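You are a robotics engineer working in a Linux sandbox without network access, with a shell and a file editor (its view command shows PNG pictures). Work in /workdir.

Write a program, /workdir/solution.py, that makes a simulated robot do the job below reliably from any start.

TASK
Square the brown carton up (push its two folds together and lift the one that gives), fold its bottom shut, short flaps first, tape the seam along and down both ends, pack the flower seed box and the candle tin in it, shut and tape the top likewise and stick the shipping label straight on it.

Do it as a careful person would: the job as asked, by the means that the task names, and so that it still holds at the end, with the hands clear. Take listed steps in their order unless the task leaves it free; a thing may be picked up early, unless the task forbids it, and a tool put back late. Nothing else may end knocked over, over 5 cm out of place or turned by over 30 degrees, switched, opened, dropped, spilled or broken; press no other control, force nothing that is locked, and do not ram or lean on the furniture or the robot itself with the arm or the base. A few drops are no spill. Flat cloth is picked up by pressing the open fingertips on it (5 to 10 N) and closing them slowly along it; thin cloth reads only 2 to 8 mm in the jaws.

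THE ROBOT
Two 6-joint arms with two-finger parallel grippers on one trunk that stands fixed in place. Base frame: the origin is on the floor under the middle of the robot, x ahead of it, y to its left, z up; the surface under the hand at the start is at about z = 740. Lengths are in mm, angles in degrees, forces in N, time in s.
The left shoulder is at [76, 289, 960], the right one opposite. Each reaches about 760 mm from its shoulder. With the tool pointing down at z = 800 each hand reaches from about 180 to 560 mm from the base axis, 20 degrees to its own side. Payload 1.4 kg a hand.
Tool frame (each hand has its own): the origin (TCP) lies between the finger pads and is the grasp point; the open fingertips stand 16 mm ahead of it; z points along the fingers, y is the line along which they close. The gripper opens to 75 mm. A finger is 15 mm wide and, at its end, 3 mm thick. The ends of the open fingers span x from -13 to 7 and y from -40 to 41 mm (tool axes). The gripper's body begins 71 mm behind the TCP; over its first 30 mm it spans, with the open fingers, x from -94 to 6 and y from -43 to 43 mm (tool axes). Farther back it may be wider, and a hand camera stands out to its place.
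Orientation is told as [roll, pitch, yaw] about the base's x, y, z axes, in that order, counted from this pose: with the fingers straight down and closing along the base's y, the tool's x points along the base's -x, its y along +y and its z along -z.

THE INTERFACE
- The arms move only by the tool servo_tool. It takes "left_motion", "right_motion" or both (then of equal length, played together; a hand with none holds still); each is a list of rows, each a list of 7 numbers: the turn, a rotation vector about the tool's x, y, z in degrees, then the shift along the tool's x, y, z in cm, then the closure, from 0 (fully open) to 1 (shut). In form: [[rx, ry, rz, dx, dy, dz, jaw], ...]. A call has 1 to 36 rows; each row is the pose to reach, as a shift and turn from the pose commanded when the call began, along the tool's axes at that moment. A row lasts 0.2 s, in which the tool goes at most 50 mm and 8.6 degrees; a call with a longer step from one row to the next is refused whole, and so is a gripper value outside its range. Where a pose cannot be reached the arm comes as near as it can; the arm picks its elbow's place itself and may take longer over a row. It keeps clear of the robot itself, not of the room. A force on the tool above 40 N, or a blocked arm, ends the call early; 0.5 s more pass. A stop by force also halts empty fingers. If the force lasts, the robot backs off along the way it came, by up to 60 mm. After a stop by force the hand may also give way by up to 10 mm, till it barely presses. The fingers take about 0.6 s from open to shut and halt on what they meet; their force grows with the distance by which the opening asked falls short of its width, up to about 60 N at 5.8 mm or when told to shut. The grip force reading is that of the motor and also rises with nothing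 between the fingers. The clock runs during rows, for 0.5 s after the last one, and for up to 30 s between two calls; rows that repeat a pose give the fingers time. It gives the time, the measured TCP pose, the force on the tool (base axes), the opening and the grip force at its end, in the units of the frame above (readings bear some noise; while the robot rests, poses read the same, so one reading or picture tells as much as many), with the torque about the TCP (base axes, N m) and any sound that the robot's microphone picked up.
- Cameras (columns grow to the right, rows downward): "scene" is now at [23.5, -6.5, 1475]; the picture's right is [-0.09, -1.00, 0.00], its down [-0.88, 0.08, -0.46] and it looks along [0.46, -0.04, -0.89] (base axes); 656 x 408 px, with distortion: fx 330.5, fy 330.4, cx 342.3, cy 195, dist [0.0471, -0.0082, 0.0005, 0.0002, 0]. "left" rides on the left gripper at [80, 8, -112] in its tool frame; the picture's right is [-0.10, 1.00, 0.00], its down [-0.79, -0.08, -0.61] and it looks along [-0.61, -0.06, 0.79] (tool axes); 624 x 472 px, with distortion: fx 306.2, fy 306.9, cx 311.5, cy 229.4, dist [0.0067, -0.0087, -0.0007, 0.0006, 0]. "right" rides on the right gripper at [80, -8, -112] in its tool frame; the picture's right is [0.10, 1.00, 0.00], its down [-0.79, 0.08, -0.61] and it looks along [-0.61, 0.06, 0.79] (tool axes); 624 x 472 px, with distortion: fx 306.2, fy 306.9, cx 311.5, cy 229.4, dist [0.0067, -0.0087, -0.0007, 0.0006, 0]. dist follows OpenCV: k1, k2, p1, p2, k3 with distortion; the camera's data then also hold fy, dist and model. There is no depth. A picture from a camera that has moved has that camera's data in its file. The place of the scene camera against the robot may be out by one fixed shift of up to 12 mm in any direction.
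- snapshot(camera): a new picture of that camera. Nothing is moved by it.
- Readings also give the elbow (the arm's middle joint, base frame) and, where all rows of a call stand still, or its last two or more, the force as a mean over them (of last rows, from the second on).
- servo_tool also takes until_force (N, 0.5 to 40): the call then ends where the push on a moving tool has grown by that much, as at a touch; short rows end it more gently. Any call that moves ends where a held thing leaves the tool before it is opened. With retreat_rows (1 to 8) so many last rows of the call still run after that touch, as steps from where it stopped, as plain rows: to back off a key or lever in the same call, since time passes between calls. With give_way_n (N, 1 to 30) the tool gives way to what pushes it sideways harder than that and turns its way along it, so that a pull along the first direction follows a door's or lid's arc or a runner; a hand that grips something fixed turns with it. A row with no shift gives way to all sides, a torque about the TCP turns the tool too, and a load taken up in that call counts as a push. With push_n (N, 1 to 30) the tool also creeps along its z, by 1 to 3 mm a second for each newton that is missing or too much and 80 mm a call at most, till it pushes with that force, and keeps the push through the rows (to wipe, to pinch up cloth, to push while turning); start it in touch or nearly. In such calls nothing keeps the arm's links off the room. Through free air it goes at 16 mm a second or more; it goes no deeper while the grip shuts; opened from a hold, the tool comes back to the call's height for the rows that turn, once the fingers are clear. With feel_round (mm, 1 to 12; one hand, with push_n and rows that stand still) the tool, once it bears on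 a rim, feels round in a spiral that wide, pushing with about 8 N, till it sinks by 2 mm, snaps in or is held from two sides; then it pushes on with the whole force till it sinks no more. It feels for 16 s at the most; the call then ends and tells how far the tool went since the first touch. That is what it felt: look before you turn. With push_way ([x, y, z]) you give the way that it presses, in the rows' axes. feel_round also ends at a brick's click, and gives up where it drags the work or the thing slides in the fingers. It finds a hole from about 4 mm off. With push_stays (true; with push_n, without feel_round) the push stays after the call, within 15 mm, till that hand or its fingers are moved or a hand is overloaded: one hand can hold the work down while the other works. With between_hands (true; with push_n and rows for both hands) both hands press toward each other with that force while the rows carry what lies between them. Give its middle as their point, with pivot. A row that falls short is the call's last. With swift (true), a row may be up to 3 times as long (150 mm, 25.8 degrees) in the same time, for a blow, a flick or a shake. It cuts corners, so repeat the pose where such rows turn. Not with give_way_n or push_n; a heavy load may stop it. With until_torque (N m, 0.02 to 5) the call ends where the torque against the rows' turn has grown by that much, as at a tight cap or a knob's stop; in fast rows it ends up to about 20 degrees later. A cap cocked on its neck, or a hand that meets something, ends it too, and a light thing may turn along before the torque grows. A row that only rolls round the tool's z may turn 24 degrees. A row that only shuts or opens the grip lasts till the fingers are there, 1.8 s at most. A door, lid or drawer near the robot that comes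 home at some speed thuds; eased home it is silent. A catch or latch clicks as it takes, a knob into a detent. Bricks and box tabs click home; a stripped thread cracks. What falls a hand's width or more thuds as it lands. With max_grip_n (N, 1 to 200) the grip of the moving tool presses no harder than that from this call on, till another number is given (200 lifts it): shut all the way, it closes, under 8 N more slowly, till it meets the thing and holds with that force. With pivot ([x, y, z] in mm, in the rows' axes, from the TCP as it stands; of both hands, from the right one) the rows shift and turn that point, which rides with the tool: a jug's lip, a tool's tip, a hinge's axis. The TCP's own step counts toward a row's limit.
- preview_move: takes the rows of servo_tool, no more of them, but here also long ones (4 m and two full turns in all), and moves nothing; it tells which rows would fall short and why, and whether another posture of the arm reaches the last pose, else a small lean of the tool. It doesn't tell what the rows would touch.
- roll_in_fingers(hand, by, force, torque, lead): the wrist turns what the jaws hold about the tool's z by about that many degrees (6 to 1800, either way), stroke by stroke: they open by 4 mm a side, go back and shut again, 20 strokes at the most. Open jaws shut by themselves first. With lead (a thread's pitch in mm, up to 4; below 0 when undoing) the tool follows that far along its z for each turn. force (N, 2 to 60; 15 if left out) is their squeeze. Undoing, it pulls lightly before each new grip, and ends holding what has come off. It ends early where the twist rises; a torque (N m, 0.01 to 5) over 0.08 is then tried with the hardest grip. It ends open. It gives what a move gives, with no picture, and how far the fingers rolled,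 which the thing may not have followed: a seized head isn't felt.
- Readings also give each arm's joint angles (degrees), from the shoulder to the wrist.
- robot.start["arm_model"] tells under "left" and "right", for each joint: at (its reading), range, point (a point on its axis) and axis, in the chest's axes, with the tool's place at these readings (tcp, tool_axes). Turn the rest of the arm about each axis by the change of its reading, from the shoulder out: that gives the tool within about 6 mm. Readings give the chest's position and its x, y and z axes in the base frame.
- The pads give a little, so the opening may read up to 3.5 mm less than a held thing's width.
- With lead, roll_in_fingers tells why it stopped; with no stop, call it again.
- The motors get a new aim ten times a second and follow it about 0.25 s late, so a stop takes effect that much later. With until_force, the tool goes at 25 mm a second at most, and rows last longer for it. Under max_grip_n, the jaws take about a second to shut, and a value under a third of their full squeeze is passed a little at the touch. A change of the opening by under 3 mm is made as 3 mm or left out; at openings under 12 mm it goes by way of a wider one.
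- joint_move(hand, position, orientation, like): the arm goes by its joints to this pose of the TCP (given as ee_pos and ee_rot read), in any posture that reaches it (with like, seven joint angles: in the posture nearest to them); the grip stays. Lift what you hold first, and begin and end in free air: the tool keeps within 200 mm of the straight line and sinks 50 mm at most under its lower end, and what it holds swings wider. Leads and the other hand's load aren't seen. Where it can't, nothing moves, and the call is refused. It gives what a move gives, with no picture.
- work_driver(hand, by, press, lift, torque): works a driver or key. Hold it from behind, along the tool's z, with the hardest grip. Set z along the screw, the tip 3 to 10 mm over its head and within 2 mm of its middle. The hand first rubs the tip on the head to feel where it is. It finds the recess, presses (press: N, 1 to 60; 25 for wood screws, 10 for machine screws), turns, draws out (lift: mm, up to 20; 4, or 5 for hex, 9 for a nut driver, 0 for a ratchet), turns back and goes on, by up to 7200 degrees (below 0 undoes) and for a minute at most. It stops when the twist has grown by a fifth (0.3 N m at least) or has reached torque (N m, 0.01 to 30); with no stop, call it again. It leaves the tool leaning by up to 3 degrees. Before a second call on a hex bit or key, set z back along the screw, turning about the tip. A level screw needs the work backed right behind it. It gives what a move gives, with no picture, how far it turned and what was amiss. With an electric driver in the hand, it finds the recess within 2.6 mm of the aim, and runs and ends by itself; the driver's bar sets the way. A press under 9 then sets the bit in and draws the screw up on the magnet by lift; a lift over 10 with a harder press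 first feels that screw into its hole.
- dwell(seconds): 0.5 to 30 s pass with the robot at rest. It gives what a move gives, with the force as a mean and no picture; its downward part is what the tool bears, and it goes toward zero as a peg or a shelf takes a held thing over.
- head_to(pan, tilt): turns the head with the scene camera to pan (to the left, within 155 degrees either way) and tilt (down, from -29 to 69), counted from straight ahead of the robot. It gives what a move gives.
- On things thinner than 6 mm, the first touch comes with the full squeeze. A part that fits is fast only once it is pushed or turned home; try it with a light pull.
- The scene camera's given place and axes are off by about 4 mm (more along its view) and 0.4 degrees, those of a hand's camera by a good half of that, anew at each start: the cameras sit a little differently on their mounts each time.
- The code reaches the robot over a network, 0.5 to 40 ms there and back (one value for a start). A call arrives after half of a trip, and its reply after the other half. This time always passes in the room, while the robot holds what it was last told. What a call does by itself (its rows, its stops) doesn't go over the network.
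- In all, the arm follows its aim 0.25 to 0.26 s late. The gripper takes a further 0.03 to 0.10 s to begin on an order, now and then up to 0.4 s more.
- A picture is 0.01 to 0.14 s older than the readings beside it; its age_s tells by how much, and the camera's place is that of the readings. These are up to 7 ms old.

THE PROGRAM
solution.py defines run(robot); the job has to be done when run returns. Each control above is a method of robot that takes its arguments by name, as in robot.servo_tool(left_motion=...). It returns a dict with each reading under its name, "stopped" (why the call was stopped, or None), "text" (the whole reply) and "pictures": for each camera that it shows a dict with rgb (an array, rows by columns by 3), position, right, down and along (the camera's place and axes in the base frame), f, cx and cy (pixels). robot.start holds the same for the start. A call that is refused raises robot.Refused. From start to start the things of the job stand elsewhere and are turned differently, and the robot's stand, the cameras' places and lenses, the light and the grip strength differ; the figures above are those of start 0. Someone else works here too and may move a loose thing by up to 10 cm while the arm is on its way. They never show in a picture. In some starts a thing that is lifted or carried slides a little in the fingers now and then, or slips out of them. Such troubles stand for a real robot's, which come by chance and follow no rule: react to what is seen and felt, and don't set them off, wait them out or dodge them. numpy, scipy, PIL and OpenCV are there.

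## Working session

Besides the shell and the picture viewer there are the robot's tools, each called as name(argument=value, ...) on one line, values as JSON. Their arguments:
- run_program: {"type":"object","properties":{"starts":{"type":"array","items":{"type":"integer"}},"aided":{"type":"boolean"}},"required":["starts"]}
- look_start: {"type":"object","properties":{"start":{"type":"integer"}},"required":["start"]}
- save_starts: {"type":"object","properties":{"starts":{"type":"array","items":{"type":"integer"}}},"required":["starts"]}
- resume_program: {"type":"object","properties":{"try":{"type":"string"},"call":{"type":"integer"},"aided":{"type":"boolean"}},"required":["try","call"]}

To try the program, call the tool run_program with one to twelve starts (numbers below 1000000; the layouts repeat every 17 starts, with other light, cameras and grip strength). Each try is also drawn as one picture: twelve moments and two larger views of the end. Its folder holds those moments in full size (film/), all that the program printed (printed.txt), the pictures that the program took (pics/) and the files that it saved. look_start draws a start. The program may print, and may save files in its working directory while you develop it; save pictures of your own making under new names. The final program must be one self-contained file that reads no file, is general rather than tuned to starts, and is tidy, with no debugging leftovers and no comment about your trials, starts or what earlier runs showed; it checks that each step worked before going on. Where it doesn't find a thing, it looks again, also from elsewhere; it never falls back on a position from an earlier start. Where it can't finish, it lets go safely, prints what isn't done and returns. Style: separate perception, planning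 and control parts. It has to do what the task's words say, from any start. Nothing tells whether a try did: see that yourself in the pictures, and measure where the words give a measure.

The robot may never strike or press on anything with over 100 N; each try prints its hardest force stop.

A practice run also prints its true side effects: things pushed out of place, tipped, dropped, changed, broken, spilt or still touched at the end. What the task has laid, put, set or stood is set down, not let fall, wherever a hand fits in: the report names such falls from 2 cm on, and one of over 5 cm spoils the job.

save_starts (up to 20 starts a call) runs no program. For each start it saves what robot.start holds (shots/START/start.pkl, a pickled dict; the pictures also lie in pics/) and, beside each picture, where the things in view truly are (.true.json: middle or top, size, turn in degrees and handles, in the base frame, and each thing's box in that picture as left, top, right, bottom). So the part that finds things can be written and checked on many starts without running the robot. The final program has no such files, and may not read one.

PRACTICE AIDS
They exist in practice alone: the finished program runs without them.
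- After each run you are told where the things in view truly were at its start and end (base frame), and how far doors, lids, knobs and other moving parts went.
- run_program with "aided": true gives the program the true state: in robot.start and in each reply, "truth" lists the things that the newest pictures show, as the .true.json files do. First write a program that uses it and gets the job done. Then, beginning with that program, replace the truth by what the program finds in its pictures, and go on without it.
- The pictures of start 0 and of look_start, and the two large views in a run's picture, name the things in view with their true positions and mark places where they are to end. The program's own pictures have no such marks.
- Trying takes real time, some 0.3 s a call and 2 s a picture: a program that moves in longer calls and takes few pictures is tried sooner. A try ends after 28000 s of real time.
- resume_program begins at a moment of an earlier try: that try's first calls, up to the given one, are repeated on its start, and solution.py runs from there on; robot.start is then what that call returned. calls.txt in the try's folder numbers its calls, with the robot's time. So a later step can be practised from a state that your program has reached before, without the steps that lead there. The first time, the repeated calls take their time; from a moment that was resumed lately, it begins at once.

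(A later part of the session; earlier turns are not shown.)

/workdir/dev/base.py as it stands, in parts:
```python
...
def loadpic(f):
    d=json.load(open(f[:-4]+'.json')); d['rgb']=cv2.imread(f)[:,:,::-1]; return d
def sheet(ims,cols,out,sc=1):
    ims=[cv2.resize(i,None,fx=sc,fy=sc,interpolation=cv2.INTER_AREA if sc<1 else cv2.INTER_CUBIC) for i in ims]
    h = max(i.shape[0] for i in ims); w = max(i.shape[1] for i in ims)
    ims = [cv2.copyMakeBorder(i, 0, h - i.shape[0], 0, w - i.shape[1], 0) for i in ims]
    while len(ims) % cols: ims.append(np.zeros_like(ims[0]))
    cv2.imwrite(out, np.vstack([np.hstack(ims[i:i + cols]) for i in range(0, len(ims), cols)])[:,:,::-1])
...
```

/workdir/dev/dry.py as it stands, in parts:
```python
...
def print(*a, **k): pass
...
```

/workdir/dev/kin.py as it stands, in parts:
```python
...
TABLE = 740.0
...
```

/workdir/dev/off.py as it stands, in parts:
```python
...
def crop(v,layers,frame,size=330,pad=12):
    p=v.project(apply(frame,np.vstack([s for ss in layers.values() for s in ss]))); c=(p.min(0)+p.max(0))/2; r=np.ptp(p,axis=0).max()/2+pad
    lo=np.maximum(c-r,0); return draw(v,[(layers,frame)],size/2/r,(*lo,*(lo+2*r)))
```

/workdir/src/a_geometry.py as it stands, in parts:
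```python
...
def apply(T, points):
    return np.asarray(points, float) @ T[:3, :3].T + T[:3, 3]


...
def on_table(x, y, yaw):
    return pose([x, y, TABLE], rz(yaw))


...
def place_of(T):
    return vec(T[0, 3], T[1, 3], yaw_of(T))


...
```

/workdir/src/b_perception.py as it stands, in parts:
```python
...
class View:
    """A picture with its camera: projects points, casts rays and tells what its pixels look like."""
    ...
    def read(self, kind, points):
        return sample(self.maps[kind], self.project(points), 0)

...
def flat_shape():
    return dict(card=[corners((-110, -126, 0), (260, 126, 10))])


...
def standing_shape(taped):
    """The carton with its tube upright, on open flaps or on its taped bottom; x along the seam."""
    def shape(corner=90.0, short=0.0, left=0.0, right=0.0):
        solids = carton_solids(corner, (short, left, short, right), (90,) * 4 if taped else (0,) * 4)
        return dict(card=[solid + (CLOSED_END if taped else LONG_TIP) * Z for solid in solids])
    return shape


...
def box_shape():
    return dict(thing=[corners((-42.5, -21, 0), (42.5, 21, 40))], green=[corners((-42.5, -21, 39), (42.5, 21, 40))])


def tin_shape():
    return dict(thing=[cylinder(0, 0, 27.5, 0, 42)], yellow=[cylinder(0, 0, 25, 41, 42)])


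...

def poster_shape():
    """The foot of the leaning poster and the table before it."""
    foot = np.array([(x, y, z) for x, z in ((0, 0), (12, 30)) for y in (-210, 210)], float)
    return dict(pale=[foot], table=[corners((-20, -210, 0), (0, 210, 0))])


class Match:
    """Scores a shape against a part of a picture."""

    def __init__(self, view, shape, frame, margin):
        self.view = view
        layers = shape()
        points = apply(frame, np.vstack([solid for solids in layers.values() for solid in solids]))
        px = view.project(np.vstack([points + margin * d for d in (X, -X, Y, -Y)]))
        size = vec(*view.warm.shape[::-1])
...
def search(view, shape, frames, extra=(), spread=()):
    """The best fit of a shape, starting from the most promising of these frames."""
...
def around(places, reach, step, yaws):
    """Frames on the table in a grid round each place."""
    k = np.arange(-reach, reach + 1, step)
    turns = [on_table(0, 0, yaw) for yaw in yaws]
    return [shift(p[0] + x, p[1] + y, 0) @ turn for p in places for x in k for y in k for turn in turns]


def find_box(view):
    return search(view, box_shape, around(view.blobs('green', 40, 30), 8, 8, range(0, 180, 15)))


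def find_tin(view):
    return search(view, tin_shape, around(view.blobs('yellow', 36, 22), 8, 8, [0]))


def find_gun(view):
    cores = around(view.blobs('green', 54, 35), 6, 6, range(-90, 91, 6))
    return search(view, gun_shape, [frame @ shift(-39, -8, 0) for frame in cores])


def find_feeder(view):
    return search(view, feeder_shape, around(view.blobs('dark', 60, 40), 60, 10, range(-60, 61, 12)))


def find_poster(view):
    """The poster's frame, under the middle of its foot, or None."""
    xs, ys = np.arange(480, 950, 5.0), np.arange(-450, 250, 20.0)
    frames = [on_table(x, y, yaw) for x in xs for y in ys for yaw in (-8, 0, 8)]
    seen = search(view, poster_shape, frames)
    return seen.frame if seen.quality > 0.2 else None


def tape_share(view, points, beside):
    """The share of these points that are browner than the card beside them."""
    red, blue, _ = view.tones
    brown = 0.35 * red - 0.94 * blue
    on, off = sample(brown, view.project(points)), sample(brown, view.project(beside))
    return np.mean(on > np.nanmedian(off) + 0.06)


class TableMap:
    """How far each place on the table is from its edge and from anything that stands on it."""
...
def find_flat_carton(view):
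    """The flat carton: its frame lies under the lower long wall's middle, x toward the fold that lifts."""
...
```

```bash
cd /workdir/src; python3 - <<'E'
s=open('b_perception.py').read()
a=s.index('def poster_shape'); b=s.index('class Match')
s=s[:a]+s[b:]
a=s.index('def find_poster'); b=s.index('def tape_share')
s=s[:a]+'''def find_poster(view):
    """The frame under the middle of the leaning poster's foot, or None."""
    xs, ys = np.arange(450, 1000, 4.0), np.arange(-700, 300, 4.0)
    pale = view.read('pale', np.stack(np.broadcast_arrays(xs[:, None], ys[None], TABLE), -1)) > -0.2
    pale = ndimage.binary_opening(ndimage.binary_closing(pale, np.ones((4, 4))), np.ones((3, 36)))
    foot = np.where(pale.any(0), xs[pale.argmax(0)], 2000.0)
    lines = [(x, yaw) for x in xs[xs < foot.min() + 70] for yaw in range(-20, 21)]
    hits = [np.abs(foot - x + math.tan(math.radians(yaw)) * (ys + 150)) < 5 for x, yaw in lines]
    on = max(hits, key=np.sum, default=np.zeros(len(ys), bool))
    if on.sum() < 35:
        return None
    slope, x = np.polyfit(ys[on], foot[on], 1)
    y = (ys[on].min() + ys[on].max()) / 2
    return on_table(x + slope * y, y, -math.degrees(math.atan(slope)))


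'''+s[b:]
open('b_perception.py','w').write(s)
E
cat > /workdir/tmp/p3.py <<'E'
exec(open('/workdir/dev/off.py').read())
ims=[];im2=[]
for s in (0,1,3,5,6,9,10,14,15):
    log,r,th=pickle.load(open(f'/workdir/runs/007_start{s}/log.pkl','rb'))
    sv=View(r['pictures']['scene'],'scene'); P=find_poster(sv); print(s,place_of(P).round(),end=' ')
    F=dict(box=find_box(sv),tin=find_tin(sv),gun=find_gun(sv),lab=find_feeder(sv)); C=find_flat_carton(sv)
    if s in (0,): ims+=[crop(sv,f(),F[k].frame,260) for k,f in (('box',box_shape),('tin',tin_shape),('gun',gun_shape),('lab',feeder_shape))]+[crop(sv,dict(pale=[np.array([(x,y,z) for x,z in((0,0),(140,263)) for y in(-210,210)],float)]),P,260)]
    if s in (0,3,6,14,10):
        tm=TableMap(sv,[apply(C.frame,flat_shape()['card'][0]),apply(F['box'].frame,box_shape()['thing'][0]),apply(F['tin'].frame,tin_shape()['thing'][0])])
        im2.append(cv2.resize(np.stack([np.clip(tm.free*2,0,255),(tm.free>0)*90,np.clip(tm.inside,0,255)],-1).astype(np.uint8)[::-1,::-1],(260,138)))
K=lambda run,n:View(loadpic(f'/workdir/runs/{run}_start15/pics/{n}_scene.png'),'scene')
for run,n,shape,g,ex,sp in (('026','063',lying_shape,(402,-125,3),(90,),(10,)),('032','069',standing_shape(False),(400,-130,-90),(90,0,0,0),(3,5,5,5)),('043','213',standing_shape(False),(400,-130,-90),(90,88,0,0),(3,5,5,5)),('043','248',standing_shape(False),(400,-130,0),(90,88,50,50),(3,1,15,15)),('056','464',standing_shape(False),(419,-128,0),(90,88,90,90),(3,1,15,15)),('057','475',tumbled_shape,(450,-128,0),(),()),('057','510',standing_shape(True),(415,-134,-89),(90,0,0,0),(3,5,5,5)),('058','616',standing_shape(True),(385,-70,-90),(90,0,0,0),(3,5,5,5))):
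    v=K(run,n); t=time.time(); S=search(v,shape,around([g],100,10,np.arange(-20,21,5)+g[2]),ex,sp); print('\n',run,n,place_of(S.frame),S.extra,round(S.quality,2),round(time.time()-t,1),end='')
    ims.append(crop(v,shape(*S.extra),S.frame,260))
sheet(ims+[np.zeros((9,9,3),np.uint8)]*2+im2,5,'/workdir/tmp/a.png')
E
python3 /workdir/tmp/p3.py
```

```text
0 [ 687. -126.   -3.] 1 [ 754. -232.    1.] 3 [ 714. -186.    0.] 5 [ 804. -342.    4.] 6 [ 647. -126.   -1.] 9 [ 804. -220.    3.] 10 [ 659. -114.    1.] 14 [ 783. -282.   -2.] 15 [ 628. -188.    1.] 
 026 063 [385.9 -45.5 -62.6] [80.5] 0.46 0.3
 032 069 [ 443.4 -135.8  -93.7] [81.5 -1.7 14.9 -0.4] 0.45 0.4
 043 213 [ 272.3 -160.6 -104.1] [ 99.1  63.2  35.3 -20.2] 0.02 0.4
 043 248 [ 406.2 -129.4   -1.6] [89.5 87.9 52.5 50.4] 0.65 0.4
 056 464 [ 422.6 -131.2    0.3] [89.8 87.9 89.8 83.2] 0.67 0.4
 057 475 [ 465.5 -131.9    0.3] [] 0.57 0.2
 057 510 [ 420.1 -134.8  -89. ] [93.1  2.1 -0.1 -0.7] 0.57 0.3
 058 616 [388.9 -70.6 -96.6] [94.5  0.8 20.4 -2.1] 0.39 0.4
```

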